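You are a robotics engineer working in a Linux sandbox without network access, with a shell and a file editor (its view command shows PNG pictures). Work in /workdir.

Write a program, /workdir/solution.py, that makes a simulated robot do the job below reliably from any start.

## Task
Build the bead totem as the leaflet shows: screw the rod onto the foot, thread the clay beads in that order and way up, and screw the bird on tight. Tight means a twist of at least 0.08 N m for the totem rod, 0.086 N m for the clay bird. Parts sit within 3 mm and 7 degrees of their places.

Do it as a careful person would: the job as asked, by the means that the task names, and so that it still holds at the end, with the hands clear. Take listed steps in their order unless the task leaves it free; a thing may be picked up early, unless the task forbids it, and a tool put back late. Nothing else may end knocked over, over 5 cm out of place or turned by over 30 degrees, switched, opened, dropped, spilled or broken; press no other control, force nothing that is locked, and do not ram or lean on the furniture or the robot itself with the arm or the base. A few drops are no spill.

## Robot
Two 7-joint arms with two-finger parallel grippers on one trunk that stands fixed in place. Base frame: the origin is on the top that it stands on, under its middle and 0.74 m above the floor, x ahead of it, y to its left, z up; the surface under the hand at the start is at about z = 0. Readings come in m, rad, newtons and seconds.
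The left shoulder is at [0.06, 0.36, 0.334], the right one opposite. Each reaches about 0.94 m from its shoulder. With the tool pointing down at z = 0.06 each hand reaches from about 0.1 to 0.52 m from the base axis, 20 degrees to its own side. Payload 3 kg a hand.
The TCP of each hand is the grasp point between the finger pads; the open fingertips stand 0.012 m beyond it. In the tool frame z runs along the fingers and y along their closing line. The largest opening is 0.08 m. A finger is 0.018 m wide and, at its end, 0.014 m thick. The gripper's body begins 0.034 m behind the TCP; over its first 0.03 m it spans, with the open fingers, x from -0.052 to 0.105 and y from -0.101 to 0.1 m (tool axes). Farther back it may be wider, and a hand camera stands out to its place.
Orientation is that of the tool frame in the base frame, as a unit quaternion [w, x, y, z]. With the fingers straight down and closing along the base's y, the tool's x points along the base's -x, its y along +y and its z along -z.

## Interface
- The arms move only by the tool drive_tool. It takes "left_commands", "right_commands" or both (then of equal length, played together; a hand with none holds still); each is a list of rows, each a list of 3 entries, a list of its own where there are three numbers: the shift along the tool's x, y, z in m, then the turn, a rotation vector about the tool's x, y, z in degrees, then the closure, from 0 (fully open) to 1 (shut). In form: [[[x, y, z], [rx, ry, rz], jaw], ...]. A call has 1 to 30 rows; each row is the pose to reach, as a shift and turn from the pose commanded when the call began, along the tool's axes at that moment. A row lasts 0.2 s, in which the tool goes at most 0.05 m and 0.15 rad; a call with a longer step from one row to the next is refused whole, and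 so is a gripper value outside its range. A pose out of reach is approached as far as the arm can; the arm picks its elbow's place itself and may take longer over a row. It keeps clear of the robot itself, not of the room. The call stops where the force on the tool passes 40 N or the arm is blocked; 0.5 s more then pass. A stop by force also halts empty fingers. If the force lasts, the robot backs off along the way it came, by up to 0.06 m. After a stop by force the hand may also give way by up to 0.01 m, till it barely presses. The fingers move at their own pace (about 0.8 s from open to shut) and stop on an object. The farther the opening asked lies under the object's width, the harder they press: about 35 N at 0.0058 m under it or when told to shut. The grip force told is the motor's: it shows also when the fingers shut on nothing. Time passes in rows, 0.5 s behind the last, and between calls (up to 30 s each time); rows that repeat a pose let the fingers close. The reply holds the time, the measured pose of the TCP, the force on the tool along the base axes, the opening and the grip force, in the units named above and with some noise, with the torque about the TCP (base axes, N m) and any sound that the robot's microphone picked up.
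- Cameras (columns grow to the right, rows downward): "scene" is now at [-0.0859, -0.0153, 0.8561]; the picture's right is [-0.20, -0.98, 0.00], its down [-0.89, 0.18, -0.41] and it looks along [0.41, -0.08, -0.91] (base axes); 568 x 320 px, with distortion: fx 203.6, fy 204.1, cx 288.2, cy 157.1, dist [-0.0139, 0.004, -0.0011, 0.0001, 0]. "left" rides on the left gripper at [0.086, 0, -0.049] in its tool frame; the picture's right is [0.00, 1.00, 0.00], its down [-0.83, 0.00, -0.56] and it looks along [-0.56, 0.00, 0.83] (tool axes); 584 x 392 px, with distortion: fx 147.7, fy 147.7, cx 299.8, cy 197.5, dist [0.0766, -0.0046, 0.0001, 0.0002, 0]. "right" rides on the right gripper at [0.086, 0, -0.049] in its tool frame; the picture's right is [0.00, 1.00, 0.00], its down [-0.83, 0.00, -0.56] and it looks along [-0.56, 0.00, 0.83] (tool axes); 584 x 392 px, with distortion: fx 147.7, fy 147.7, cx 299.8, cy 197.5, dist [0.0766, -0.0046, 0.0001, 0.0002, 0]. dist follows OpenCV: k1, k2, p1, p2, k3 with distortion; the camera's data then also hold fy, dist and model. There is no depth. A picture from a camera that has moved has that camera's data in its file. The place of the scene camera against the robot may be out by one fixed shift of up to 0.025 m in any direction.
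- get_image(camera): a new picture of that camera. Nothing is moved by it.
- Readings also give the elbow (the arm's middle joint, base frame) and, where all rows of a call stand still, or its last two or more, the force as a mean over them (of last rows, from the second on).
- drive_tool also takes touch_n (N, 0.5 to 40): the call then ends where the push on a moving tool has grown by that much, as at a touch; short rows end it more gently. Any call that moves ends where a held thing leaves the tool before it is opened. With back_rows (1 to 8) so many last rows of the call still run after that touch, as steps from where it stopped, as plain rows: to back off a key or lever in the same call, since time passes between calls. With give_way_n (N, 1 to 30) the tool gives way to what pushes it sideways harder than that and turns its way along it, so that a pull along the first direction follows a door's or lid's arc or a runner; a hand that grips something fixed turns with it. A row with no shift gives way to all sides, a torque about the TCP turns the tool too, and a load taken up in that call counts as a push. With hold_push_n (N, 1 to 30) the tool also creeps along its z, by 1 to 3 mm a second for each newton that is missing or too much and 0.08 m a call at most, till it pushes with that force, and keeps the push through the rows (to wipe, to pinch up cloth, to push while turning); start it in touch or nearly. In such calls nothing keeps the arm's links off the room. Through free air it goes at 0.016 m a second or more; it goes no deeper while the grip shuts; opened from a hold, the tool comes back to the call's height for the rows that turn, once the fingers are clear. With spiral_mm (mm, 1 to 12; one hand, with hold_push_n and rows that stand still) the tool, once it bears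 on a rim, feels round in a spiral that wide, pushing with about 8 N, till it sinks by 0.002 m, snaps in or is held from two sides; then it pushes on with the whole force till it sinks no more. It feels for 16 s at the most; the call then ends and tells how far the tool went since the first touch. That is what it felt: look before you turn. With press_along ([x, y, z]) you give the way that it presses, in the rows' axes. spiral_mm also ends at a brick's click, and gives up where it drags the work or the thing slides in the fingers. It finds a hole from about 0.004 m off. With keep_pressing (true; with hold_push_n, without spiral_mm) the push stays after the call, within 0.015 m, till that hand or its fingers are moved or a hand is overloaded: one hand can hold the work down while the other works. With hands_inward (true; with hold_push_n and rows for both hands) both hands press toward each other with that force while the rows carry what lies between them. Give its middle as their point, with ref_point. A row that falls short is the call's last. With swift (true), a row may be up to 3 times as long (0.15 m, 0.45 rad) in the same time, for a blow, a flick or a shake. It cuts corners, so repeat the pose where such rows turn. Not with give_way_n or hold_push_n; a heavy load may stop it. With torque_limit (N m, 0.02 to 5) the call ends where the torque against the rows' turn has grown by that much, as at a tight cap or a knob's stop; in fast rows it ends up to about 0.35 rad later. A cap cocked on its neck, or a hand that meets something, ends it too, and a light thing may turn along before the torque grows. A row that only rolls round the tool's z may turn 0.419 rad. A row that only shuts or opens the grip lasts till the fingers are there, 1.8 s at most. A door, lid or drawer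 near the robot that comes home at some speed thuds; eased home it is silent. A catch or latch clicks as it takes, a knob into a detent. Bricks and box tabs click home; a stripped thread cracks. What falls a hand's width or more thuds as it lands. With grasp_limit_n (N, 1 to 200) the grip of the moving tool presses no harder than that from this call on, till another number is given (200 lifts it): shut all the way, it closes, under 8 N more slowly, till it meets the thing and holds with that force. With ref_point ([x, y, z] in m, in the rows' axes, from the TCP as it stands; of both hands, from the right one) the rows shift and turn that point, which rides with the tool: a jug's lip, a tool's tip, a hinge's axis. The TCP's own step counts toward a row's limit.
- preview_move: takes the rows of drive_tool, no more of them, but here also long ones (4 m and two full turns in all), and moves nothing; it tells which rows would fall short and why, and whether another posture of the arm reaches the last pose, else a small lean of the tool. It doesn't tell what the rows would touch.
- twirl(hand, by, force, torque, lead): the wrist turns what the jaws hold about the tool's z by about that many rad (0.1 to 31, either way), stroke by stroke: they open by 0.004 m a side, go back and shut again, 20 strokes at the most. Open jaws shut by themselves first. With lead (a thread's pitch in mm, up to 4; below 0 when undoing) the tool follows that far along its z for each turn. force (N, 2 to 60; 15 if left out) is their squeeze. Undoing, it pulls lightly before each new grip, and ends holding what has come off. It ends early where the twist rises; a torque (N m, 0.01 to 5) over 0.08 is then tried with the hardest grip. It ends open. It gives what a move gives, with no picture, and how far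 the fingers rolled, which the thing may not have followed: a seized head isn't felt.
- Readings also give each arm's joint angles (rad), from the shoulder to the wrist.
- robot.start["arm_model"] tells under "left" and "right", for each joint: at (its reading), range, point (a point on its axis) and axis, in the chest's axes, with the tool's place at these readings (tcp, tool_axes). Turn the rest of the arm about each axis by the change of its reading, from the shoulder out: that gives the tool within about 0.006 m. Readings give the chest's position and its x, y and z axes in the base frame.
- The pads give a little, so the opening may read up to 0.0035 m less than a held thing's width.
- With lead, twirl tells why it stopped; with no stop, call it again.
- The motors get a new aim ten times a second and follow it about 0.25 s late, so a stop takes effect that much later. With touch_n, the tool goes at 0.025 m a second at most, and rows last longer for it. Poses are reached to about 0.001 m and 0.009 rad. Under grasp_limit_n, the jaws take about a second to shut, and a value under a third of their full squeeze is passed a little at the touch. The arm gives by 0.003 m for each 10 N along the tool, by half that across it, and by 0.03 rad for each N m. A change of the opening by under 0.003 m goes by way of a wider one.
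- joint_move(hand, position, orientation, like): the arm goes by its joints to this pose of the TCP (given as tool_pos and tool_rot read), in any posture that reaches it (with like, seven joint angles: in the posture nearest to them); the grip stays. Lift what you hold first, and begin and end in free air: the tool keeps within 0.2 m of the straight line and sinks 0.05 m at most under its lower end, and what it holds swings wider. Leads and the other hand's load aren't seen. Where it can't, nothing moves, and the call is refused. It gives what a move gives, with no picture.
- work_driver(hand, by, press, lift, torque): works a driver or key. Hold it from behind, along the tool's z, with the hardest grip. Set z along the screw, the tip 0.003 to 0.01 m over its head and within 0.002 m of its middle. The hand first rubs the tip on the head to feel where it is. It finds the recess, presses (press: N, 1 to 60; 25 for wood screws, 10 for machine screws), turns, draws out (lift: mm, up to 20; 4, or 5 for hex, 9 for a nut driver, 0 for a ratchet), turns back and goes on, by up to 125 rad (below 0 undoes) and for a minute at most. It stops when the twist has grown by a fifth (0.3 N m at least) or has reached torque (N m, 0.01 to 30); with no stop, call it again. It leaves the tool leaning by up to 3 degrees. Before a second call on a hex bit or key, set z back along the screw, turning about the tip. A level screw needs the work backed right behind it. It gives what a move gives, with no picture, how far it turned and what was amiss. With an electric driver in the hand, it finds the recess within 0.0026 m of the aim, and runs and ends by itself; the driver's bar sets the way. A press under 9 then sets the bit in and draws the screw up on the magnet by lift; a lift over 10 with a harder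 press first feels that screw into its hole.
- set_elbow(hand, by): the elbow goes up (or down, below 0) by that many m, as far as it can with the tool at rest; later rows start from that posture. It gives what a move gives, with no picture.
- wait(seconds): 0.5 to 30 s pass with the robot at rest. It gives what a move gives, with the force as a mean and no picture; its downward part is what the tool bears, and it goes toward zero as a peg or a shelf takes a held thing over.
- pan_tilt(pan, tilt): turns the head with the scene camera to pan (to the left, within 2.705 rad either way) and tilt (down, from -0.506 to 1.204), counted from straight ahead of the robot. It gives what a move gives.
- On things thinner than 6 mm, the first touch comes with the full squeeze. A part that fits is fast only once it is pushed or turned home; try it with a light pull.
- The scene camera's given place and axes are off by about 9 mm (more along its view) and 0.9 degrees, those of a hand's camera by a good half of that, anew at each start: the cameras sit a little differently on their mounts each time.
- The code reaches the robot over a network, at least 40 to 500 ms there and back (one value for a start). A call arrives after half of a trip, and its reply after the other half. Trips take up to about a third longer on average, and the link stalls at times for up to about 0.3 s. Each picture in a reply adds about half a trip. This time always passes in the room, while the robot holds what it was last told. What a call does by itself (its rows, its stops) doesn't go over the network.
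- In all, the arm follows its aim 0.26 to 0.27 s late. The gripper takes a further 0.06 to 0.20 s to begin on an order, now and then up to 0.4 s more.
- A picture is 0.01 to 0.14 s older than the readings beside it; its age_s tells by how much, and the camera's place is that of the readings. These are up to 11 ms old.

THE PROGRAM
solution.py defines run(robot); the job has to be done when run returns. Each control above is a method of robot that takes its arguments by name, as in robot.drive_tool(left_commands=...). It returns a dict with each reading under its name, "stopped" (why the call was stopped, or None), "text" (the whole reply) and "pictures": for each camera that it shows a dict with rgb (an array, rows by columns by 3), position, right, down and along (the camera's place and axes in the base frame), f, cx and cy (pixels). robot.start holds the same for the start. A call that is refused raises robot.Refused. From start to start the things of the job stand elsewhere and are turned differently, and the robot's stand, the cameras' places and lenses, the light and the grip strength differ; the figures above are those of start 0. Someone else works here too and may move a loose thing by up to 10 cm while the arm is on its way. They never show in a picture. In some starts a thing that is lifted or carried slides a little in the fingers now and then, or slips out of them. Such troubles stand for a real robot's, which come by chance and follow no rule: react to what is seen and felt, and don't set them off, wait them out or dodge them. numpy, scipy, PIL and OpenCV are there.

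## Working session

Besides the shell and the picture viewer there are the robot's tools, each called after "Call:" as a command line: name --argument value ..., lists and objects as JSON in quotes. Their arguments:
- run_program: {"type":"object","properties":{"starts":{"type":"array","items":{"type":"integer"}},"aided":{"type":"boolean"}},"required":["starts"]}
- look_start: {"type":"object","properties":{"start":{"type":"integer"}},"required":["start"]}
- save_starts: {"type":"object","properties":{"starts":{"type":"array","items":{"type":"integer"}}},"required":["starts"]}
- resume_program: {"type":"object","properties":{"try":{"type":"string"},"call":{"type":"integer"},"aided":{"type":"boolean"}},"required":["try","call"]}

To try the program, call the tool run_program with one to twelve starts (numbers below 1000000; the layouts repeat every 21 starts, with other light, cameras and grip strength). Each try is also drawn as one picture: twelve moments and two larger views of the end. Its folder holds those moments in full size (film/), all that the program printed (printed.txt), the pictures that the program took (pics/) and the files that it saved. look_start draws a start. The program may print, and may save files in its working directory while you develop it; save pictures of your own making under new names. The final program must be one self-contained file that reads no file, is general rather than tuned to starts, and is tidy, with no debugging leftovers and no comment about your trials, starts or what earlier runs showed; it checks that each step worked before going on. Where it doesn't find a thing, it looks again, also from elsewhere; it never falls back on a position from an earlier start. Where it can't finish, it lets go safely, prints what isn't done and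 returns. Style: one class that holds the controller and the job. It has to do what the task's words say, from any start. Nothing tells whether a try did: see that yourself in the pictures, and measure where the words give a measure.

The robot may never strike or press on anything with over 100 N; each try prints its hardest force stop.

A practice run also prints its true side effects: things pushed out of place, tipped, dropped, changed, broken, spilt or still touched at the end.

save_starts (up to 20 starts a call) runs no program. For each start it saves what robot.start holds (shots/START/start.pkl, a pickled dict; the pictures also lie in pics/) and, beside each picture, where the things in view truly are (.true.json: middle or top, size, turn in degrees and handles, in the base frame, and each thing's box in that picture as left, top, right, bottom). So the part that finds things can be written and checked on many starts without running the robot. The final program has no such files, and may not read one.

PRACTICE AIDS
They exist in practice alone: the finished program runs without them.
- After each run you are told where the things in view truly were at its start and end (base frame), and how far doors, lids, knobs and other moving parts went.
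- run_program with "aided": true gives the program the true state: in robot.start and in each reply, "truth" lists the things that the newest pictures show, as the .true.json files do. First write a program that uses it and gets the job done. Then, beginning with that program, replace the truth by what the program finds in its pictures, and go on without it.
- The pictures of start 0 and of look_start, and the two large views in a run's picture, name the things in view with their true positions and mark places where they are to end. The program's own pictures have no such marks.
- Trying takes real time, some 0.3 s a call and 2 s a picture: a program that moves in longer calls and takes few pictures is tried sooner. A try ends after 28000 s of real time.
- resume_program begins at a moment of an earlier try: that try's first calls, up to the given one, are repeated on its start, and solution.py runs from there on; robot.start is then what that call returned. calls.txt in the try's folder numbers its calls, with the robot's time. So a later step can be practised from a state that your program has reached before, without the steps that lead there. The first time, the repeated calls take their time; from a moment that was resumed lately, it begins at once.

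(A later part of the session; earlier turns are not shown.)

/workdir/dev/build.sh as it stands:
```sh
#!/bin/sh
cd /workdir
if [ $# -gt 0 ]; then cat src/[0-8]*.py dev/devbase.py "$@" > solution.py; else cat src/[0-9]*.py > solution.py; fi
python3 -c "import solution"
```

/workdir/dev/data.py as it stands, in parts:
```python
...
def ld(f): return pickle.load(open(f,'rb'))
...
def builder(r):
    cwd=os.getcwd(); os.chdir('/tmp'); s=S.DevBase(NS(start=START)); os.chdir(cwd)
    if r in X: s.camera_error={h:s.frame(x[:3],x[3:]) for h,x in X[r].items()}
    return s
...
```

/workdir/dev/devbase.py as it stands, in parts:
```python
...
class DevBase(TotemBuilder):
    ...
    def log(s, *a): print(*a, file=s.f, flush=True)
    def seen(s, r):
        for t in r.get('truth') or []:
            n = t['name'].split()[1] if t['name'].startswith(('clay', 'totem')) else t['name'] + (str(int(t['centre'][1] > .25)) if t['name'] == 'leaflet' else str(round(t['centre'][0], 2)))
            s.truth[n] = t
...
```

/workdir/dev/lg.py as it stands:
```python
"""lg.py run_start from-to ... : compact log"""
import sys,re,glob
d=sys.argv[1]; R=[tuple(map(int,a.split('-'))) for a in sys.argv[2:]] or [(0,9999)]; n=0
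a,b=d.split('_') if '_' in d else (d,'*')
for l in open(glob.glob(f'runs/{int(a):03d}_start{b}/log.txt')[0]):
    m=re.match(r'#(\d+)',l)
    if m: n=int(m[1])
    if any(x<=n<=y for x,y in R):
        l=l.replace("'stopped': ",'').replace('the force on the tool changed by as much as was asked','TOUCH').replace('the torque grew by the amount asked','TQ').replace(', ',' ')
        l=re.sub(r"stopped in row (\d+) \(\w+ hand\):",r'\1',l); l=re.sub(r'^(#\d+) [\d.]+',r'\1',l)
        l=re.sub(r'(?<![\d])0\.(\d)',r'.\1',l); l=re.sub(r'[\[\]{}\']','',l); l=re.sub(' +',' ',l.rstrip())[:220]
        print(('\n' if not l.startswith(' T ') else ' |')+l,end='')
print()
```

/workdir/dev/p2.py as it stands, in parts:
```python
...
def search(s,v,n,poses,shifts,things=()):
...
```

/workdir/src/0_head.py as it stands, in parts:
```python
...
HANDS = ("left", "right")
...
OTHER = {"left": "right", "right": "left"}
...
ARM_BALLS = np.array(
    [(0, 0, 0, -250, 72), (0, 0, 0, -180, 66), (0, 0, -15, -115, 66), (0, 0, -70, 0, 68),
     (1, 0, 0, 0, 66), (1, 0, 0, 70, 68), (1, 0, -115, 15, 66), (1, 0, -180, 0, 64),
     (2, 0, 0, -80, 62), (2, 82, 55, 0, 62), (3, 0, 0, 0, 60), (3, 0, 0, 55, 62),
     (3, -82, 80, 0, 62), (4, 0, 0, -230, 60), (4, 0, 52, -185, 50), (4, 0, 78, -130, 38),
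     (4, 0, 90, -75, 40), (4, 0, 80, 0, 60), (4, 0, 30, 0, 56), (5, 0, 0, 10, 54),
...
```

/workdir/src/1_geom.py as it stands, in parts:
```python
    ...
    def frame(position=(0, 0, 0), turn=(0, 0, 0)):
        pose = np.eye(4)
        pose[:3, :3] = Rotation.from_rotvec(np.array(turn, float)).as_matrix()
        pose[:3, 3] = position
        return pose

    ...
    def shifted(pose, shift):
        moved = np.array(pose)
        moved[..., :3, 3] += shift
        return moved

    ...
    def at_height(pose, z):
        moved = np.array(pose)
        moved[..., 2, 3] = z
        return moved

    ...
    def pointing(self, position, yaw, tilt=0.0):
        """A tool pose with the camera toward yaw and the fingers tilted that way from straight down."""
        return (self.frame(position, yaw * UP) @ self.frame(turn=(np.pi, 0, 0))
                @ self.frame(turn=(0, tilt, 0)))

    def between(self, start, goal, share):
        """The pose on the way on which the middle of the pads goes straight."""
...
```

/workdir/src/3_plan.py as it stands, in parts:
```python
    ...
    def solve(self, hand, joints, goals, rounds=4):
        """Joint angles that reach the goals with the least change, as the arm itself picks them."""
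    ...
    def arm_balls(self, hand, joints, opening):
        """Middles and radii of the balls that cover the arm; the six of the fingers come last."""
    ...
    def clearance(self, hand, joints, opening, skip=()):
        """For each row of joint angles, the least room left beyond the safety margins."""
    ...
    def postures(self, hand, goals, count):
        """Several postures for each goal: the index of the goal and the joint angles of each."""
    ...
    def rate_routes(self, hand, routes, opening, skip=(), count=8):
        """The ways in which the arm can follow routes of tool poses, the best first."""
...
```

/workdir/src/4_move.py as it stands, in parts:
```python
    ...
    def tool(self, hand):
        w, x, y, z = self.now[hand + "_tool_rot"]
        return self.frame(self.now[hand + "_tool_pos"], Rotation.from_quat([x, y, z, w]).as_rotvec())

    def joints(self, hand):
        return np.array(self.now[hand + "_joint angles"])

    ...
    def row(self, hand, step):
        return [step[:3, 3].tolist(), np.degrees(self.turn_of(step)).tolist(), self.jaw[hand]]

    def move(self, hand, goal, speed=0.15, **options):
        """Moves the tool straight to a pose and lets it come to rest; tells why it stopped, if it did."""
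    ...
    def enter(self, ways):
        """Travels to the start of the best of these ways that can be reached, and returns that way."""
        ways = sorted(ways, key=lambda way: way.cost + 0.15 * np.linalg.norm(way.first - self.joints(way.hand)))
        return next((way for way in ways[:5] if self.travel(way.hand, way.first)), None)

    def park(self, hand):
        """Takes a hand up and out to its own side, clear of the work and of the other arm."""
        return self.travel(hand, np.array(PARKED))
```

```bash
cd /workdir
python3 dev/lg.py 19_25 396-408 | cut -c1-150
cat > dev/e11.py <<'E'
def run(robot):
    s = DevBase(robot); out = []
    for h in HANDS: s.move(h, s.at_height(s.tool(h), .37))
    s.park('right'); s.park('left')
    for h, base, azs in (('left', (.06, -.36), (0, 30, 60, 90)), ('left', (0, 0), (-50, 0, 50, 85)), ('right', (.06, -.36), (-40, 0, 30, 60)), ('right', (.06, .36), (-30, -75))):
        s.park(OTHER[h])
        for az in np.radians(azs):
            u = np.array([np.cos(az), np.sin(az), 0]); B = np.array([*base, .015])
            for lean, spin in ((-25, 0), (-15, 0), (0, 0), (-25, 30), (42, 180), (42, 150), (30, 180), (0, 90), (0, 45)):
                P = lambda r: s.pointing(B + r * u, az + np.radians(spin), np.radians(lean))
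                top = s.at_height(P(.3), .3)
                way = None
                for r in (.15, .18, .22, .26):
                    idx, q = s.postures(h, np.array([P(r)]), 60)
                    if not len(q): continue
                    keep = s.places; s.places = {'foot': s.frame((.2, 0, -1))}
                    W = s.rate_routes(h, [[top, P(.3), P(r)]], .06, count=60); s.places = keep
                    W = [w for w in W if s.clearance(h, w.first, .08)[0] > 0]
                    if W: way = s.enter(W); break
                if not way: continue
                rs = np.arange(.26, .075, -.0075); inv = np.linalg.inv(s.tool(h)); s.jaw[h] = .25
                rep = robot.preview_move(**{h + '_commands': [s.row(h, inv @ P(r)) for r in (.3, *rs)]}); s.jaw[h] = 0.
                out.append(dict(h=h, base=base, az=az, lean=lean, spin=spin, poses=[P(r) for r in (.3, *rs)], text=rep['text'], now={k: v for k, v in s.now.items() if k != 'pictures'}))
                pickle.dump(out, open('prev.pkl', 'wb'))
    print(len(out), out[0]['text'][:700])
E
dev/build.sh dev/e11.py
```

```text
#396 park/travel r .3668 .0566 .2404 F .0 .3 .0 o .08 .0
#397 travel r .5996 -.29 .3821 F -.4 -1.0 .3 o .08 .2
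#398 travel r .467 -.7165 .5028 F 1.0 -.4 -.6 o .08 .1
==== ADD barrel cpu 34
#399 travel r .591 -.6678 .7917 F .1 1.0 .3 o .08 .1
#400 travel r .5774 -.2963 .7614 F .6 -.5 -.1 o .08 .0
#401 travel r .5203 -.2918 .3439 F .3 -.2 .1 o .08 .1
#402 travel r .1823 -.277 .1235 F .3 -.1 .3 o .08 .1
#403 travel l .6571 .0984 .2928 F .9 -.2 .3 o .0801 .2
 REFUSED joint_move left it found no way there; nothing moved 1.25 .58 .21 2.21 .55 -.08 -.73
#404 l .5844 -.038 .2355 F -.3 -1.8 3.0 o .0801 .0 stopped (left hand): the force on the tool passed its limit at 40 N (the readings are from after th
 REFUSED joint_move left it found no way there; nothing moved 1.15 .58 .19 2.24 -.17 -.1 -.11
#405 travel l .5703 -.0612 .2356 F -.1 1.2 3.4 o .0801 .1 stopped (left hand): the force on the tool passed its limit at 43 N (the readings are from a
 REFUSED joint_move left it found no way there; nothing moved 1.22 .58 .21 2.23 .36 -.09 -.56
#406 travel l .5535 -.0855 .2364 F -1.3 -.6 3.1 o .0801 .2 stopped (left hand): the force on the tool passed its limit at 41 N (the readings are from 
 REFUSED joint_move left it found no way there; nothing moved 1.2 .58 .21 2.23 .25 -.09 -.47
#407 travel l .5336 -.1097 .2379 F -1.0 1.3 4.9 o .0801 .0 stopped (left hand): the force on the tool passed its limit at 51 N (the readings are from 
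SETBACK no hand reaches the barrel
#408 park/travel l .5119 -.0728 .3386 F -.4 1.9 .3 o .0801 .2
```

Call:
run_program --starts '[10]' --aided true

```text
start 10: the program ran to its end; ended at 367 s after 196 calls; force stops 0; side effects: none; picture: runs/021_start10/film.png
truly, at the start (base frame, m): clay drum bead middle [0.2, -0.266, 0.01], turned -24.0 degrees; clay ball bead middle [0.436, -0.063, 0.015], turned -52.0 degrees; clay flower bead middle [0.187, -0.179, 0.008], turned 80.0 degrees; clay bowl bead middle [0.377, 0.064, 0.011], turned 164.0 degrees; clay barrel bead middle [0.188, 0.201, 0.009], turned 128.0 degrees; clay block bead middle [0.253, -0.195, 0.01], turned 107.0 degrees; clay wheel bead middle [0.137, 0.127, 0.008], turned -172.0 degrees; clay cone bead middle [0.378, -0.166, 0.012], turned 106.0 degrees; totem rod middle [0.32, -0.34, 0.107], turned 180.0 degrees; clay bird middle [0.084, 0.024, 0.023], turned 93.0 degrees; leaflet middle [0.597, -0.044, 0.133], turned -90.0 degrees; totem foot middle [0.28, -0.05, 0.022], turned -90.0 degrees
truly, at the end (base frame, m): clay drum bead middle [0.2, -0.266, 0.01], turned -24.0 degrees; clay ball bead middle [0.436, -0.063, 0.015], turned -52.0 degrees; clay flower bead middle [0.187, -0.179, 0.008], turned 80.0 degrees; clay barrel bead middle [0.188, 0.201, 0.009], turned 128.0 degrees; clay block bead middle [0.253, -0.195, 0.01], turned 107.0 degrees; clay wheel bead middle [0.137, 0.127, 0.008], turned -172.0 degrees; clay cone bead middle [0.378, -0.166, 0.012], turned 106.0 degrees; totem rod middle [0.32, -0.34, 0.107], turned 180.0 degrees; clay bird middle [0.084, 0.024, 0.023], turned 93.0 degrees; totem foot middle [0.28, -0.05, 0.022], turned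 -90.0 degrees; thumb nut middle [0.225, 0.345, 0.008], turned -180.0 degrees; thumb nut middle [0.288, 0.335, 0.008], turned -180.0 degrees
73 left hand would fall short: row 17, 18, 19, 20, 21, 22, 23, 24, 25, 26 (row 17: the arm would meet the robot's body; short by 0.006 m and 0.0 rad; no clear posture reaches the last pose from here)
```

```bash
cd /workdir && export OMP_NUM_THREADS=1; cat > dev/t8.py <<'E'
import sys,re; sys.path.insert(0,'/workdir/dev')
from data import *
s=builder('x'); O=ld('/workdir/runs/021_start10/prev.pkl'); last=None
for o in O:
    s.now=o['now']; h=o['h']; m=re.search(r'\(row (\d+): ([^;]*); short by ([\d.]+)',o['text'])
    key=(h,o['base'],round(np.degrees(o['az'])))
    if key!=last: print('\n',key,end=' '); last=key
    if not m: print('| none',o['lean'],o['spin'],end=''); continue
    k=int(m[1])-1; q=s.joints(h)[None]; T=s.tool(h)
    for sh in np.linspace(0,1,10): q,ok=s.solve(h,q,s.between(T,o['poses'][0],sh)[None])
    for P in o['poses'][:k]: q,ok=s.solve(h,q,P[None])
    P=o['poses'][k]; u=np.array([np.cos(o['az']),np.sin(o['az']),0]); P=s.shifted(P,float(m[3])*u); q,ok=s.solve(h,q,P[None])
    B,R=s.arm_balls(h,q,.06); B=B[0]; O2,R2=s.arm_balls(S.OTHER[h],s.joints(S.OTHER[h]),.08)
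    st=np.vstack([np.c_[B[:8],R[:8]],np.c_[O2[0,:8],R2[:8]],S.STAND_BALLS/1000]); names=[f'own{i}' for i in range(8)]+[f'oth{i}' for i in range(8)]+[f'st{i}' for i in range(len(S.STAND_BALLS))]
    D=np.linalg.norm(B[19:,None]-st[:,:3],axis=2)-R[19:,None]-st[:,3]; i,j=np.unravel_index(D.argmin(),D.shape)
    print(f"| {o['lean']},{o['spin']} r{1000*np.linalg.norm(P[:2,3]-o['base']):.0f} g{1000*D.min():.0f} {i+19}-{names[j]}{'' if 'body' in m[2] else ' '+m[2][:22]}",end=' ')
print(len(S.ARM_BALLS),len(S.STAND_BALLS))
E
python3 dev/t8.py; grep -E "^#402 " runs/019_start25/log.txt | cut -c1-400; grep "T barrel" runs/019_start25/log.txt | head -3
```

```text
 ('left', (0.06, -0.36), 0) | 0,0 r153 g20 47-st41 | -25,30 r133 g27 46-st41 | 0,90 r206 g23 40-st41 | 0,45 r170 g24 40-st41 
 ('left', (0.06, -0.36), 30) | -25,0 r132 g27 46-st41 | -15,0 r143 g26 46-st41 | 0,0 r156 g22 47-st41 | -25,30 r135 g28 46-st41 | 42,180 r143 g32 42-oth0 | 42,150 r144 g37 42-oth0 | 30,180 r164 g29 42-oth0 | 0,90 r210 g26 40-st41 | 0,45 r171 g21 40-st41 
 ('left', (0.06, -0.36), 60) | -25,0 r133 g24 46-st41 | -15,0 r144 g23 46-st41 | 0,0 r156 g10 21-oth5 | -25,30 r136 g26 46-st41 | 42,180 r143 g32 42-oth0 | 42,150 r145 g38 42-oth0 | 30,180 r165 g30 42-oth0 | 0,90 r209 g22 40-st41 | 0,45 r167 g13 40-st41 
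 ('left', (0, 0), -50) | -25,30 r274 g25 28-st41 | 0,90 r145 g-16 40-st1 | 0,45 r271 g25 28-st41 
 ('left', (0, 0), 0) | none -25 0| none -15 0| 0,0 r86 g-28 27-st20 | none -25 30| none 42 180| none 42 150| none 30 180| 0,90 r141 g-32 41-st20 | 0,45 r96 g-31 37-st21 
 ('left', (0, 0), 50) | none 42 150
 ('right', (0.06, -0.36), -40) | 0,0 r150 g-4 21-own3 | 0,90 r196 g12 28-st41 
 ('right', (0.06, -0.36), 0) | -25,0 r167 g62 45-st41 joint 4, 7 at its end  | -15,0 r204 g75 19-own3 | 0,0 r242 g69 21-own3 | -25,30 r170 g64 45-st41 | 42,180 r148 g37 42-own0 | 42,150 r140 g34 42-own0 | 30,180 r161 g26 42-own0 | 0,45 r358 g185 19-own3 the arm can't take tha 
 ('right', (0.06, -0.36), 30) | -25,0 r167 g61 45-st41 joint 4, 7 at its end  | -15,0 r205 g71 19-own3 | 0,0 r357 g171 20-own5 joint 4 at its end (1  | -25,30 r192 g82 19-own5 joint 4, 7 at its end  | 42,180 r143 g32 42-own0 | 42,150 r144 g37 42-own0 | 30,180 r164 g29 42-own0 | 0,90 r206 g22 28-st41 | 0,45 r358 g180 20-own3 the arm can't take tha 
 ('right', (0.06, -0.36), 60) | -25,0 r167 g57 45-st41 joint 4, 7 at its end  | -15,0 r203 g71 19-own3 | 0,0 r156 g-8 21-own3 | -25,30 r172 g60 28-st41 | 42,180 r144 g33 42-own0 | 42,150 r144 g37 42-own0 | 30,180 r164 g29 42-own0 | 0,90 r206 g19 28-st41 | 0,45 r178 g12 21-own5 
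 ('right', (0.06, 0.36), -30) | -25,0 r133 g28 46-st42 | -15,0 r142 g25 46-st42 | 0,0 r156 g22 47-st42 | -25,30 r135 g28 45-st42 | 42,180 r142 g32 42-oth0 | 42,150 r142 g36 42-oth0 | 30,180 r165 g30 42-oth0 | 0,90 r206 g22 28-st42 | 0,45 r176 g29 28-st42 
 ('right', (0.06, 0.36), -75) | 0,90 r205 g16 28-st42 48 43
#402 780.7 travel r [0.1823, -0.277, 0.1235] F [0.3, -0.1, 0.3] o 0.08 0.1 
        T barrel [0.174, -0.263, 0.009] -7.0 0
        T barrel [0.173, -0.24, 0.058] -7.0 1
        T barrel [0.175, -0.101, 0.284] -24.0 17
```

```bash
cd /workdir; python3 dev/lg.py 19_6 222-262 | cut -c1-175 | grep -v "look r\|look l\|settle/move"; python3 dev/lg.py 19_25 126-150 | cut -c1-175 | grep -v "look r\|look l\|settle/move"
```

```text
#224 add/add/pick/set_jaw r .1152 -.2228 .0156 F .0 .05 -.1 o .0519 21.7 | T flower .116 -.226 .008 -126.0 0
#225 add/add/pick/move r .1068 -.1782 .0657 F .13 .1 -.55 o .0519 21.9 | T flower .107 -.181 .058 -126.0 0
 check_grip flower 1.0 .107 -.1793 .0466
 check_grip flower .99 .1071 -.1798 .0471
 REFUSED joint_move right it found no way there; nothing moved .84 -.25 .64 2.97 -.01 1.37 .02
#228 travel r .1123 -.2158 .1088 F .1 .3 -.9 o .0519 22.0 | T flower .113 -.22 .101 -134.0 10
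 REFUSED joint_move right it found no way there; nothing moved .84 -.25 .64 2.97 -.01 1.37 .02
#229 r .1088 -.2346 .129 F .1 -.9 -1.5 o .0519 22.7 | T flower .109 -.239 .122 -139.0 14
 REFUSED joint_move right it found no way there; nothing moved .84 -.25 .64 2.97 -.01 1.37 .02
#230 r .1067 -.2391 .1389 F 4.3 10.2 -7.3 o .0519 21.8 | T flower .108 -.243 .131 -140.0 10
 REFUSED joint_move right it found no way there; nothing moved .84 -.25 .64 2.97 -.01 1.37 .02
#231 travel r .1723 -.2328 .2991 F -.3 .0 -.9 o .0517 22.2 | T flower .174 -.235 .291 -168.0 27
#232 travel r .2295 -.0995 .2807 F -.2 -.8 -.6 o .0517 21.8 | T flower .228 -.101 .273 179.0 8
 check_grip flower .86 .2299 -.0993 .2611
 check_grip flower .74 .2282 -.101 .2634
 refine foot 1 .75 .2293 -.1004 0. yaw 0 tilt 0
#235 add/thread/carry/move r .2307 -.0993 .2518 F .18 .11 -.83 o .0517 21.6 | T flower .229 -.101 .244 179.0 8
 check_grip flower .79 .2307 -.0991 .2322
 check_grip flower .7 .2295 -.1004 .2331
 refine foot 1 .68 .2293 -.1 0. yaw 0 tilt 0
#239 add/thread/put_over/move r .2312 -.0991 .2327 F -.08 -.29 -.87 o .0517 21.1 | T flower .23 -.101 .225 179.0 8
 under .2156
#241 add/thread/put_over/move r .2303 -.0983 .2272 F -.8 -1.3 .7 o .0517 21.7 3 TOUCH | T flower .229 -.1 .219 179.0 8
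 under .2101
#243 add/thread/put_over/move r .2305 -.0985 .2272 F .7 -1.1 .0 o .0517 21.7 3 TOUCH | T flower .229 -.1 .219 179.0 8
 under .2101
#245 add/thread/put_over/move r .2304 -.0997 .2178 F .29 .06 -.52 o .0517 21.4 | T flower .229 -.101 .21 179.0 8
 under .2007
#246 add/add/thread/move r .2305 -.0998 .211 F 1.7 1.4 -5.9 o .0517 21.9 4 TOUCH | T flower .229 -.101 .203 180.0 7
#247 add/thread/lift_off/move r .2293 -.1009 .2822 F .27 .01 -.18 o .0517 21.6 | T flower .228 -.103 .274 179.0 8
SETBACK the flower stuck on the rod
#248 travel r .4859 -.4347 .3221 F .7 .7 -.8 o .0517 21.7 | T flower .49 -.435 .315 118.0 49
#249 travel r .3613 -.451 .0668 F -.4 -.1 -1.6 o .0517 22.2 | T flower .359 -.45 .059 105.0 7
 check_grip flower .83 .3598 -.4498 .049
 check_grip flower .83 .36 -.4499 .049
#252 free_hands/attempt/set_down/move r .3607 -.4511 .0368 F .35 .2 -1.24 o .0517 21.4 | T flower .359 -.45 .029 104.0 7
#253 free_hands/attempt/set_down/move r .362 -.4511 .0192 F .9 -.1 .0 o .0517 21.9 14 TOUCH | T flower .36 -.45 .011 104.0 7
#254 attempt/set_down/let_go/set_jaw r .362 -.4511 .0192 F .17 -.29 .02 o .0793 .0 | T flower .359 -.45 .008 105.0 0
#255 free_hands/attempt/set_down/move r .3961 -.4713 .0624 F .12 .01 .44 o .0793 .0
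#256 park/travel r .4649 -.7174 .5039 F -.7 -1.5 .0 o .0793 .1
#257 park/travel l .4654 .7169 .5038 F .4 .4 -1.1 o .08 .0
#258 travel l .1431 .2271 .3903 F .2 .1 .3 o .08 .0
#259 travel l .4455 .0142 .4069 F -.3 -.3 .2 o .08 .0
#260 travel l .3599 -.3696 .0955 F .4 -.4 1.3 o .08 .0

 check_grip drum .58 .4015 -.4248 .0486
 check_grip drum .56 .4017 -.4248 .0486
#128 travel r .3464 -.1921 .1179 F .0 -.5 -1.3 o .0529 19.1 | T drum .345 -.191 .114 122.0 26
#129 travel r .5021 -.1026 .3575 F -.1 .3 -1.3 o .0528 18.9 | T drum .502 -.1 .35 178.0 22
#130 travel r .2815 -.1488 .2776 F .0 .6 .0 o .0528 18.5 | T drum .282 -.149 .269 -168.0 1
 check_grip drum .71 .2816 -.15 .2569
 check_grip drum .31 .2816 -.1483 .2619
SLID .0011 0. .0204
SETBACK the drum slid in the fingers
#133 travel r .4431 .1702 .0699 F -.9 .0 -.8 o .0528 18.6 | T drum .442 .17 .059 -78.0 7
 check_grip drum .82 .4387 .1701 .0478
 check_grip drum .53 .4411 .1701 .0484
SLID -.0009 0. .0228
#136 travel r .4418 .1699 .073 F .6 -1.5 -1.0 o .0528 18.4 | T drum .442 .17 .062 -78.0 1
 check_grip drum .87 .4402 .17 .0498
 check_grip drum .86 .4405 .17 .0498
#139 free_hands/attempt/set_down/move r .4415 .1684 .0418 F .41 .28 -1.15 o .0528 18.8 | T drum .442 .169 .031 -78.0 0
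#140 free_hands/attempt/set_down/move r .44 .1714 .0208 F 1.5 .8 -.2 o .0528 18.7 16 TOUCH | T drum .44 .171 .01 -78.0 1
#141 attempt/set_down/let_go/set_jaw r .44 .1714 .0208 F .22 .1 .34 o .08 .0 | T drum .44 .172 .01 -78.0 0
#142 free_hands/attempt/set_down/move r .4435 .1685 .0846 F .05 -.05 .26 o .08 .1
#143 park/travel r .4068 .1082 .2009 F -.5 -.1 .0 o .08 .1
#144 travel r .6105 -.2745 .4117 F -.4 -.1 .2 o .08 .0
#145 travel r .3796 -.685 .5551 F .4 -.4 -.1 o .08 .1
#146 park/travel r .4652 -.7175 .5043 F .0 .0 .4 o .08 .0
#147 park/travel l .4656 .7169 .5041 F .8 -.5 .0 o .0799 .0
#148 travel r .4509 -.7667 .3958 F .7 .1 -.3 o .08 .1
#149 travel r .5966 -.2867 .3133 F .2 -.2 -.5 o .08 .1
#150 travel r .2841 .07 .1776 F -.1 .5 1.4 o .08 .0
```

```bash
cd /workdir && for s in 0 1 3 6 9 10 12 21 22 25 30; do python3 dev/lg.py 19_$s | grep -B1 -A2 REFUSED | cut -c1-110 | sed "s/^/$s /" | sed 's/joint_move//; s/it found no way there; nothing moved//' | grep -v "^25\|^6 #2[23]\|.84 -.25" ; done; grep -c "out of reach" runs/019_start*/log.txt | tr '\n' ' '; for s in 0 1 3 6 9 10 12 21 22 25 30; do grep "out of reach" runs/019_start$s/log.txt | head -3| sed -E 's/F \[.*as the arm can//' | cut -c1-200 | sed "s/^/$s /"; done; cat dev/t2.py dev/mock.py
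```

```text
0 #117 travel l .2519 -.0174 .356 F .7 -.4 -.5 o .0534 17.2 | T drum .247 -.018 .354 -157.0 75
0  REFUSED  left  -.66 -.41 1.73 2.09 .48 1.04 1.81
0 #118 travel l .2608 -.0908 .3367 F -.6 1.2 -.6 o .0534 17.7 | T drum .258 -.091 .332 -110.0 38
0  REFUSED  left  -.66 -.41 1.73 2.09 .48 1.04 1.81
0 #119 l .269 -.1228 .3117 F .8 -.1 -.6 o .0534 17.0 | T drum .267 -.123 .307 -92.0 19
0 #120 l .2801 -.1497 .2777 F .2 .0 -.3 o .0534 17.2 | T drum .28 -.15 .272 -72.0 0
1 #189 travel l -.0513 .4789 1.1003 F -.4 .4 -.1 o .08 .1
1  REFUSED  left  .62 .95 2.23 .78 1.56 1.6 -1.14
1 #190 l .0613 .2364 1.1235 F .7 -.7 .4 o .08 .1
1 #191 l .2545 .035 1.0561 F -.6 -.2 .3 o .08 .1
1 --
1  check_grip block .7 .0803 -.1775 .0505
1  REFUSED  right  1.66 -.32 -.77 2.92 -2.34 .18 -.59
1 #336 travel r .1251 -.1054 .0985 F .8 -.3 -.4 o .0317 20.9 | T block .126 -.104 .096 -28.0 18
1 #337 travel r .1933 -.0625 .1523 F .7 -.6 -1.2 o .0317 20.7 | T block .194 -.061 .15 -52.0 33
3 #422 travel r .4751 -.3672 .7358 F -.1 .2 -.9 o .0801 .1
3  REFUSED  right  .7 -1.44 -.06 2.44 1.26 .52 -.01
3 #423 r .3378 -.2729 .8254 F -.1 -.4 .0 o .0801 .0
3 #424 travel l .6243 .1918 .4626 F .4 .2 -.2 o .08 .1
6 #172 travel l .1476 -.0874 .2223 F 1.2 .7 -.9 o .0387 22.2 | T ball .147 -.088 .218 -154.0 5
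6  REFUSED  left  -.04 -.26 1.35 2.27 .24 1. .98
6 #173 travel l .1696 -.0948 .2177 F .5 -.8 -1.4 o .0387 22.2 | T ball .17 -.095 .214 -92.0 10
6 #174 travel l .1771 -.1249 .2773 F .1 -.2 -.4 o .0387 22.0 | T ball .178 -.125 .274 -32.0 4
6 --
6  check_grip flower .99 .1071 -.1798 .0471
6 --
6 #267 travel r .5785 -.559 .4789 F .7 .3 .6 o .0793 .1
6  REFUSED  right  -.95 .37 .54 2.34 2.74 -.51 1.48
6 #268 r .4889 -.6257 .2563 F -.4 .2 .4 o .0793 .0
6  REFUSED  right  -.95 .37 .54 2.34 2.74 -.51 1.48
6 #269 r .4199 -.5973 .1595 F .1 .4 .8 o .0793 .1
6  REFUSED  right  -.95 .37 .54 2.34 2.74 -.51 1.48
6 #270 travel r .6361 -.5704 .2421 F .7 .0 -.3 o .0793 .0
6 #271 travel r .4781 -.6934 .2287 F .4 .4 -.4 o .0793 .1
6 --
6 #294 travel r .2646 -.3536 .178 F -.3 .5 -1.0 o .0521 21.9 | T flower .265 -.353 .172 78.0 20
6  REFUSED  right  .76 -.57 -.51 2.88 -1.58 .3 1.16
6 #295 r .3886 -.2693 .2274 F .1 -.3 -1.6 o .0521 21.6 | T flower .391 -.269 .222 84.0 38
6 #296 r .4284 -.1971 .2798 F -.1 -.1 -1.2 o .0521 22.3 | T flower .431 -.197 .275 81.0 43
9 #127 travel r .4351 -.1873 .2028 F .7 .1 -1.3 o .0535 19.2 | T drum .436 -.188 .2 162.0 12
9  REFUSED  right  -.77 -.24 1.34 2.67 -.27 1.09 .45
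9 #128 r .3713 -.2379 .1267 F -.9 .4 -.8 o .0535 19.0 | T drum .371 -.239 .124 138.0 29
9  REFUSED  right  -.77 -.24 1.34 2.67 -.27 1.09 .45
9 #129 r .3587 -.263 .1329 F -.1 -.2 -1.8 o .0535 19.0 | T drum .358 -.265 .131 123.0 38
9 #130 r .3558 -.2721 .1586 F -.3 -.2 -.8 o .0535 18.8 | T drum .355 -.274 .157 104.0 41
9 --
9 #456 travel r .3455 -.2713 .0838 F .0 .0 -.5 o .0321 18.8 | T block .346 -.271 .081 106.0 14
9  REFUSED  right  1.3 -.64 -.44 2.77 -.32 .99 -.45
9  REFUSED  right  .43 -.18 0. 2.68 -1.5 .34 -1.36
9 #457 r .4358 -.2027 .1347 F .4 -.3 -1.0 o .0321 18.1 | T block .437 -.203 .132 61.0 27
9 #458 r .4707 -.1579 .2236 F .2 -.1 .8 o .0321 18.6 | T block .472 -.158 .221 6.0 40
12 #117 travel r .3034 -.35 .2046 F -.4 .3 -1.4 o .0537 17.7 | T drum .304 -.349 .2 -38.0 21
12  REFUSED  right  .29 -.57 .04 2.83 -1.17 .28 -1.3
12 #118 r .428 -.2441 .2778 F -.8 .1 -.7 o .0537 17.6 | T drum .431 -.243 .274 -76.0 43
12  REFUSED  right  .29 -.57 .04 2.83 -1.17 .28 -1.3
12 #119 r .4557 -.2133 .3143 F -.3 -.7 -1.0 o .0537 17.6 | T drum .459 -.213 .311 -94.0 48
12 #120 r .4569 -.1976 .3333 F .7 .1 -.9 o .0537 16.9 | T drum .46 -.198 .33 -114.0 47
12 --
12 #288 travel l .1498 .0657 .1205 F -.3 .2 -1.0 o .0474 20.8 | T bowl .149 .063 .112 -172.0 17
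12  REFUSED  left  1.8 -.03 -.6 2.69 -2.29 .05 -.51
12 #289 travel l .1478 .0336 .1246 F 1.1 .6 -1.2 o .0474 20.5 | T bowl .148 .031 .116 -166.0 20
12 #290 travel l .1374 -.0141 .1408 F .8 .3 -.1 o .0474 20.7 | T bowl .139 -.018 .133 -159.0 29
12 --
12  check_grip barrel .66 .3011 .0742 .0501
12  REFUSED  left  1.66 -.48 -.38 2.98 .61 -.52 -.64
12  REFUSED  left  1.21 -.16 -.14 2.88 .25 -.16 -.83
12 #337 l .3061 .0189 .1352 F -2.1 -3.3 -.6 o .0273 20.9 | T barrel .308 .02 .13 -101.0 16
12 #338 l .2992 -.0176 .2145 F -.4 -.5 .3 o .0273 20.9 | T barrel .301 -.018 .209 -94.0 33
12 --
12  check_grip block .74 .4213 -.3689 .0495
12  REFUSED  right  .95 -.09 -1.01 2.98 .11 -.2 -1.58
12 #425 travel r .4444 -.3855 .1078 F -.2 .1 -.8 o .0317 16.9 | T block .445 -.386 .104 83.0 13
12 #426 travel r .4515 -.3824 .1414 F -.6 -.5 -.1 o .0317 17.0 | T block .453 -.383 .138 81.0 24
12 --
12  check_grip bird .61 .1637 .0222 .0496
12  REFUSED  left  -.93 .6 2.24 2.98 -1.63 .79 -.95
12  REFUSED  left  -.61 .59 1.76 2.86 -1.44 .69 -1.03
12 #555 l .1474 .0174 .1059 F -1.1 -.7 -.3 o .0254 19.8 | T bird .148 .017 .106 -11.0 7
12  REFUSED  left  -.61 .59 1.76 2.86 -1.44 .69 -1.03
12  REFUSED  left  -.53 .59 1.64 2.83 -1.39 .66 -1.05
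12  REFUSED  left  -1.75 1.67 2.46 2.98 -.87 1.45 -1.82
12  REFUSED  left  -1.1 1.12 1.99 2.89 -1.1 1.04 -1.45
12  REFUSED  left  -.77 .85 1.76 2.85 -1.22 .84 -1.26
12  REFUSED  left  -.61 .72 1.64 2.82 -1.27 .73 -1.17
12 #556 travel l .1173 -.0799 .1814 F -1.0 -.1 .0 o .0254 19.1 | T bird .117 -.08 .181 28.0 6
12 #557 travel l .2569 -.2299 .3018 F .5 -.4 -.9 o .0254 19.6 | T bird .257 -.23 .302 90.0 15
21  check_grip barrel .82 .4095 -.1157 .0483
21  REFUSED  left  .59 -.21 -.28 2.98 -.18 -.52 1.31
21 #370 travel l .4801 .0244 .1519 F .1 -.1 .1 o .027 18.8 | T barrel .481 .024 .147 -77.0 22
21  REFUSED  left  .59 -.21 -.28 2.98 -.18 -.52 1.31
21  REFUSED  left  .55 0. -.09 2.74 -.26 -.24 .71
21 #371 l .4887 .0643 .1826 F .7 -.2 -1.1 o .027 18.6 | T barrel .49 .063 .178 -54.0 29
21 #372 l .4898 .1056 .2134 F .3 -.7 -.2 o .027 19.1 | T barrel .491 .104 .209 -27.0 36
30 #116 travel r .3673 -.4108 .1283 F .0 .4 -.5 o .0798 .0
30  REFUSED  right  -1.13 .48 1.25 2.84 -1.29 .47 -.24
30  REFUSED  right  -1.59 .46 1.57 2.83 -1.13 .71 -.51
30 #117 r .3783 -.3633 .111 F 1.0 -.1 -.7 o .0798 .1
30  REFUSED  right  -1.59 .46 1.57 2.83 -1.13 .71 -.51
30 #118 r .3792 -.339 .102 F 1.1 -.3 -.2 o .0798 .0
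30  REFUSED  right  -1.59 .46 1.57 2.83 -1.13 .71 -.51
30 #119 travel r .4925 -.4136 .2006 F .2 -.1 .2 o .0798 .0
30 #120 travel r .3459 -.2227 .0642 F .3 .8 -.2 o .0798 .0
30 --
30  check_grip drum .69 .3443 -.2218 .0483
30  REFUSED  right  -.03 -.33 .19 2.66 -2.8 -.52 -2.29
30 #133 travel r .3452 -.2158 .1576 F .6 .7 -.5 o .0529 17.9 | T drum .347 -.216 .153 157.0 13
30 #134 travel r .3438 -.2636 .2353 F -.6 .2 -1.1 o .0529 17.5 | T drum .345 -.264 .231 140.0 19
30  REFUSED  right  .36 -.46 .16 2.72 -1.36 .22 -1.73
30 #135 r .4094 -.1366 .2872 F -.4 1.2 -.7 o .0529 17.6 | T drum .412 -.136 .284 100.0 44
30  REFUSED  right  .36 -.46 .16 2.72 -1.36 .22 -1.73
30 #136 r .4325 -.1082 .3191 F .0 -.2 -1.1 o .0529 17.7 | T drum .435 -.108 .316 79.0 51
30 #137 r .4434 -.1057 .3348 F .4 .8 -.8 o .0529 17.2 | T drum .446 -.105 .331 50.0 50
runs/019_start0/log.txt:0 runs/019_start1/log.txt:0 runs/019_start10/log.txt:0 runs/019_start12/log.txt:5 runs/019_start21/log.txt:0 runs/019_start22/log.txt:0 runs/019_start25/log.txt:3 runs/019_start3/log.txt:1 runs/019_start30/log.txt:0 runs/019_start36/log.txt:25 runs/019_start6/log.txt:0 runs/019_start9/log.txt:0 3 #431 788.6 add/add/pick/move l [0.1865, -0.3087, 0.0191] ': "row 2 (row 2: the arm would meet the robot's body; short by 0.003 m and 0.0 rad)"}
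12 #378 663.6 add/add/pick/move l [0.1546, -0.2264, 0.0212] ': "row 2 (row 2: the arm would meet the robot's body; short by 0.006 m and 0.0 rad)"}
12 #381 665.9 add/pick/settle/move l [0.1545, -0.2263, 0.0211] ': "row 1 (row 1: the arm would meet the robot's body; short by 0.005 m and 0.0 rad)"}
12 #382 666.8 add/pick/settle/move l [0.1544, -0.2263, 0.0196] ': "row 1 (row 1: the arm would meet the robot's body; short by 0.005 m and 0.0 rad)"}
25 #439 848.1 add/pick/settle/move l [0.174, -0.2593, 0.0175] ': "row 1 (row 1: the arm would meet the robot's body; short by 0.004 m and 0.0 rad)"}
25 #440 849.1 add/pick/settle/move l [0.174, -0.2593, 0.0175] ': "row 1 (row 1: the arm would meet the robot's body; short by 0.004 m and 0.0 rad)"}
25 #442 851.5 add/pick/settle/move l [0.174, -0.2593, 0.0175] ': "row 1 (row 1: the arm would meet the robot's body; short by 0.004 m and 0.0 rad)"}
import sys; sys.path.insert(0,'dev')
from mock import *
import solution as S
os.chdir('/tmp')
for n in map(int,sys.argv[1:]):
    m=Mock(n); s=S.DevBase(m); s.true_world()
    out=[];t=time.time()
    for name in ('rod',)+S.BEADS+('bird',):
        for h in S.HANDS: s.now=m.out(h,np.array(S.PARKED),0); m.r[h+'_opening']=.08
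        if name not in s.places: out.append(name+'?'); s.mounted.append(name); continue
        t0=time.time(); c=s.ncall; W=s.ways_to_grip(name); w=s.enter(W)
        p=s.places.pop(name)
        if not w: out.append(f'{name} NONE {len(W)} {p[:2,3]}'); s.mounted.append(name); continue
        h=w.hand; s.held[h]=name,np.linalg.inv(w.route[1])@p; m.r[h+'_opening']=S.GRIPS[name][0]
        if w.final: T=s.enter(s.ways_to_mount(h))
        else: T=s.enter(s.ways_to_set_down(h))
        s.held[h]=None; s.mounted.append(name)
        if w.cost>5 or not T or T.cost>3 or not w.final or s.ncall-c>7: out.append(f"{name[:3]} {h[0]}{np.degrees(np.arctan2(w.route[1][2,0],-w.route[1][2,2])):.0f} {w.cost:.1f}{'' if w.final else 'R'}/"+(f'{T.cost:.1f}' if T else 'NONE')+f' m{s.ncall-c} {time.time()-t0:.0f}s')
    print(n,'|'.join(out),round(time.time()-t),flush=True)
"""kinematic stand-in, only to catch crashes"""
import sys,os,pickle,json,time; sys.path.insert(0,'/workdir')
import numpy as np, solution as S
from scipy.spatial.transform import Rotation as Rot
class Mock:
    class Refused(Exception): pass
    def __init__(m,n):
        m.start=pickle.load(open(f'/workdir/shots/{n}/start.pkl','rb'))
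        m.T=[t for c in ['scene','left','right'] for t in json.load(open(f'/workdir/shots/{n}/pics/000_{c}.true.json'))['things']]
        rod=[t for t in m.T if t['name']=='totem rod'][0]['centre']; fx,fy=rod[0]-.04,rod[1]+.29
        mk=lambda name,x,y,size,yaw=-90:dict(name=name,centre=[x,y,size[2]/2],size=size,yaw=yaw,tilt=0,foot_top_z=[0,size[2]])
        m.T+=[mk('totem foot',fx,fy,[.136,.136,.043]),mk('leaflet',fx+.309,fy+.62,[.42,.193,.265]),mk('thumb nut',fx+.008,fy+.385,[.028,.028,.016]),mk('thumb nut',fx-.055,fy+.395,[.028,.028,.016]),mk('wick',fx+.07,fy+.435,[.06,.02,.012]),mk('mold foot',fx+.01,fy+.62,[.15,.1,.118])]
        if n==1: m.T.append(mk('clay flower bead',.217,-.387,[.052,.052,.016],-33))
        m.start['truth']=m.T; m.r=dict(m.start); m.k=S.TotemBuilder(m)
    def out(m,h,q,dt):
        P=m.k.link_frames(h,q)[0][0,6]; x,y,z,w=Rot.from_matrix(P[:3,:3]).as_quat()
        m.r=dict(m.r,**{h+'_joint angles':list(np.ravel(q)),h+'_tool_pos':P[:3,3].round(4).tolist(),h+'_tool_rot':[w,x,y,z],'clock':round(m.r['clock']+dt,1)},pictures={}); m.r.pop('arm_model',0); return m.r
    def drive_tool(m,**a):
        for h in S.HANDS:
            if h+'_commands' in a:
                rows=a[h+'_commands']; json.dumps(rows); assert len(rows)<=30
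                q=m.r[h+'_joint angles']; P=m.k.link_frames(h,q)[0][0,6]
                for d,w,j in rows: q,_=m.k.solve(h,q,P@m.k.frame(d,np.radians(w)))
                m.r[h+'_opening']=max(.055,.08*(1-j)); m.out(h,q,.7+.2*len(rows))
        return m.r
    def joint_move(m,hand,position,orientation,like): return m.out(hand,like,3)
    def wait(m,seconds): return m.r
    def get_image(m,camera): return m.start
if __name__=='__main__':
    os.makedirs('/tmp/mock',exist_ok=True); os.chdir('/tmp/mock'); t=time.time(); m=Mock(int(sys.argv[1])); S.run(m); print('ok',m.r['clock'],time.time()-t)
```

```bash
cd /workdir && export OMP_NUM_THREADS=1; cat > dev/t9.py <<'E'
import sys,re; sys.path.insert(0,'/workdir/dev')
from data import *
s=builder('x'); seen={}
for f in glob.glob('/workdir/runs/0%s_*/log.txt'%sys.argv[1]):
    for l in open(f):
        m=re.search(r'REFUSED joint_move (\w+) .*\[(.*)\]',l)
        if m: k=(m[1],tuple(map(float,m[2].split()))); seen[k]=seen.get(k,0)+1
link=np.append(S.ARM_BALLS[:,0],[7]*6); z=np.append(S.ARM_BALLS[:,3],[0]*6)
def comps(h,q):
    B,R=s.arm_balls(h,np.array(q),.06); B=B[0]; D=np.linalg.norm(B[:,None]-B,axis=2)-R[:,None]-R
    g=lambda a,b: D[np.ix_(a,b)].min()
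    st=S.STAND_BALLS/1000; E=np.linalg.norm(B[:,None]-st[:,:3],axis=2)-R[:,None]-st[:,3]
    cyl=min((np.linalg.norm(B[link>=6,:2]-sh,axis=1)-R[link>=6]).min() for sh in s.shoulders.values())-.104
    return 1000*np.array([cyl,g(link>=5,link<2),g(link>=5,link==2),g(link==4,link<2),g(link>=6,(link==4)&(z<0)),g(link>=6,(link==4)),E[link>=2][:,22:-5].min(),E[link>=2][:,-5].min()])
print('cyl out-01 out-2 fore-01 grip-fore grip-l4 pole head')
for (h,q),n in sorted(seen.items(),key=lambda kv:kv[0][1][3]):
    if n>1: print(n,h[0],q[3],q[5],*comps(h,q).round().astype(int))
if len(sys.argv)>2:
    A=[]
    for f in glob.glob('/workdir/runs/019_*/p*.pkl'):
        if f.endswith('pick.pkl') or 'carry.' in f: continue
        d=ld(f); q=d['r'][d['cam']+'_joint angles']; A.append([*comps(d['cam'],q),-q[3]*100,q[5]*100])
    print(len(A)); print(np.sort(A,0)[[0,1,2,5,10,20,40]].round().astype(int))
E
python3 dev/t9.py '1[89]' x
```

```text
cyl out-01 out-2 fore-01 grip-fore grip-l4 pole head
3 l 0.99 1.59 172 430 281 210 109 15 179 340
2 l 1.08 1.48 17 426 281 210 114 15 95 313
2 l 1.09 1.4 15 427 282 210 116 15 143 328
2 l 1.15 1.47 172 424 281 209 114 15 161 317
3 l 1.41 1.38 198 409 282 204 116 15 150 241
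2 l 1.54 1.29 10 397 281 199 118 15 129 239
3 l 1.95 0.39 153 357 283 176 118 15 215 257
3 l 1.98 0.24 12 353 282 173 114 15 143 241
2 l 1.99 0.23 10 352 282 173 114 15 138 242
3 l 2.07 0.35 150 341 282 166 117 15 199 242
2 l 2.09 1.04 92 309 281 165 94 -4 97 98
2 l 2.19 1.37 28 320 280 156 112 15 149 175
3 r 2.34 -0.51 150 188 202 142 86 2 382 383
2 r 2.67 1.09 129 122 283 105 121 15 176 162
2 r 2.72 0.22 218 194 265 77 114 15 241 203
3 r 2.82 -0.34 -5 34 178 86 94 15 207 228
3 r 2.83 0.71 115 96 270 9 122 15 348 377
4 r 2.83 -0.35 -10 30 177 85 94 15 207 232
3 r 2.83 -0.35 -6 33 178 85 94 15 206 234
4 r 2.83 -0.35 -10 31 177 85 94 15 207 229
4 r 2.83 -0.35 -10 30 177 85 94 15 207 233
4 r 2.83 -0.34 -10 29 177 78 94 15 197 202
2 r 2.83 0.28 185 168 270 61 115 15 246 211
2 l 2.86 0.69 136 89 267 -10 119 15 59 342
3 r 2.92 -0.44 -9 24 175 -2 90 15 145 187
2 r 2.93 -0.43 50 28 182 -19 90 15 267 270
3 r 2.93 -0.47 -7 24 175 -10 88 15 132 185
4 r 2.97 1.37 -11 29 249 66 116 15 39 177
2 l 2.98 -0.52 175 99 218 65 86 8 267 228
602
[[   4   44  184    2   49   -4   11   89 -295  -54]
 [   5   44  187    5   53   -4   25   91 -295  -40]
 [   5   44  189    6   55   -4   27   93 -295  -40]
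 [  11   51  199    7   61   -4   30   95 -292  -30]
 [  17   75  202   38   82   -4   39  102 -289   12]
 [  20   85  246   65   91   -2   49  143 -284   20]
 [  40  113  260   84   94   15   64  155 -281   32]]
```

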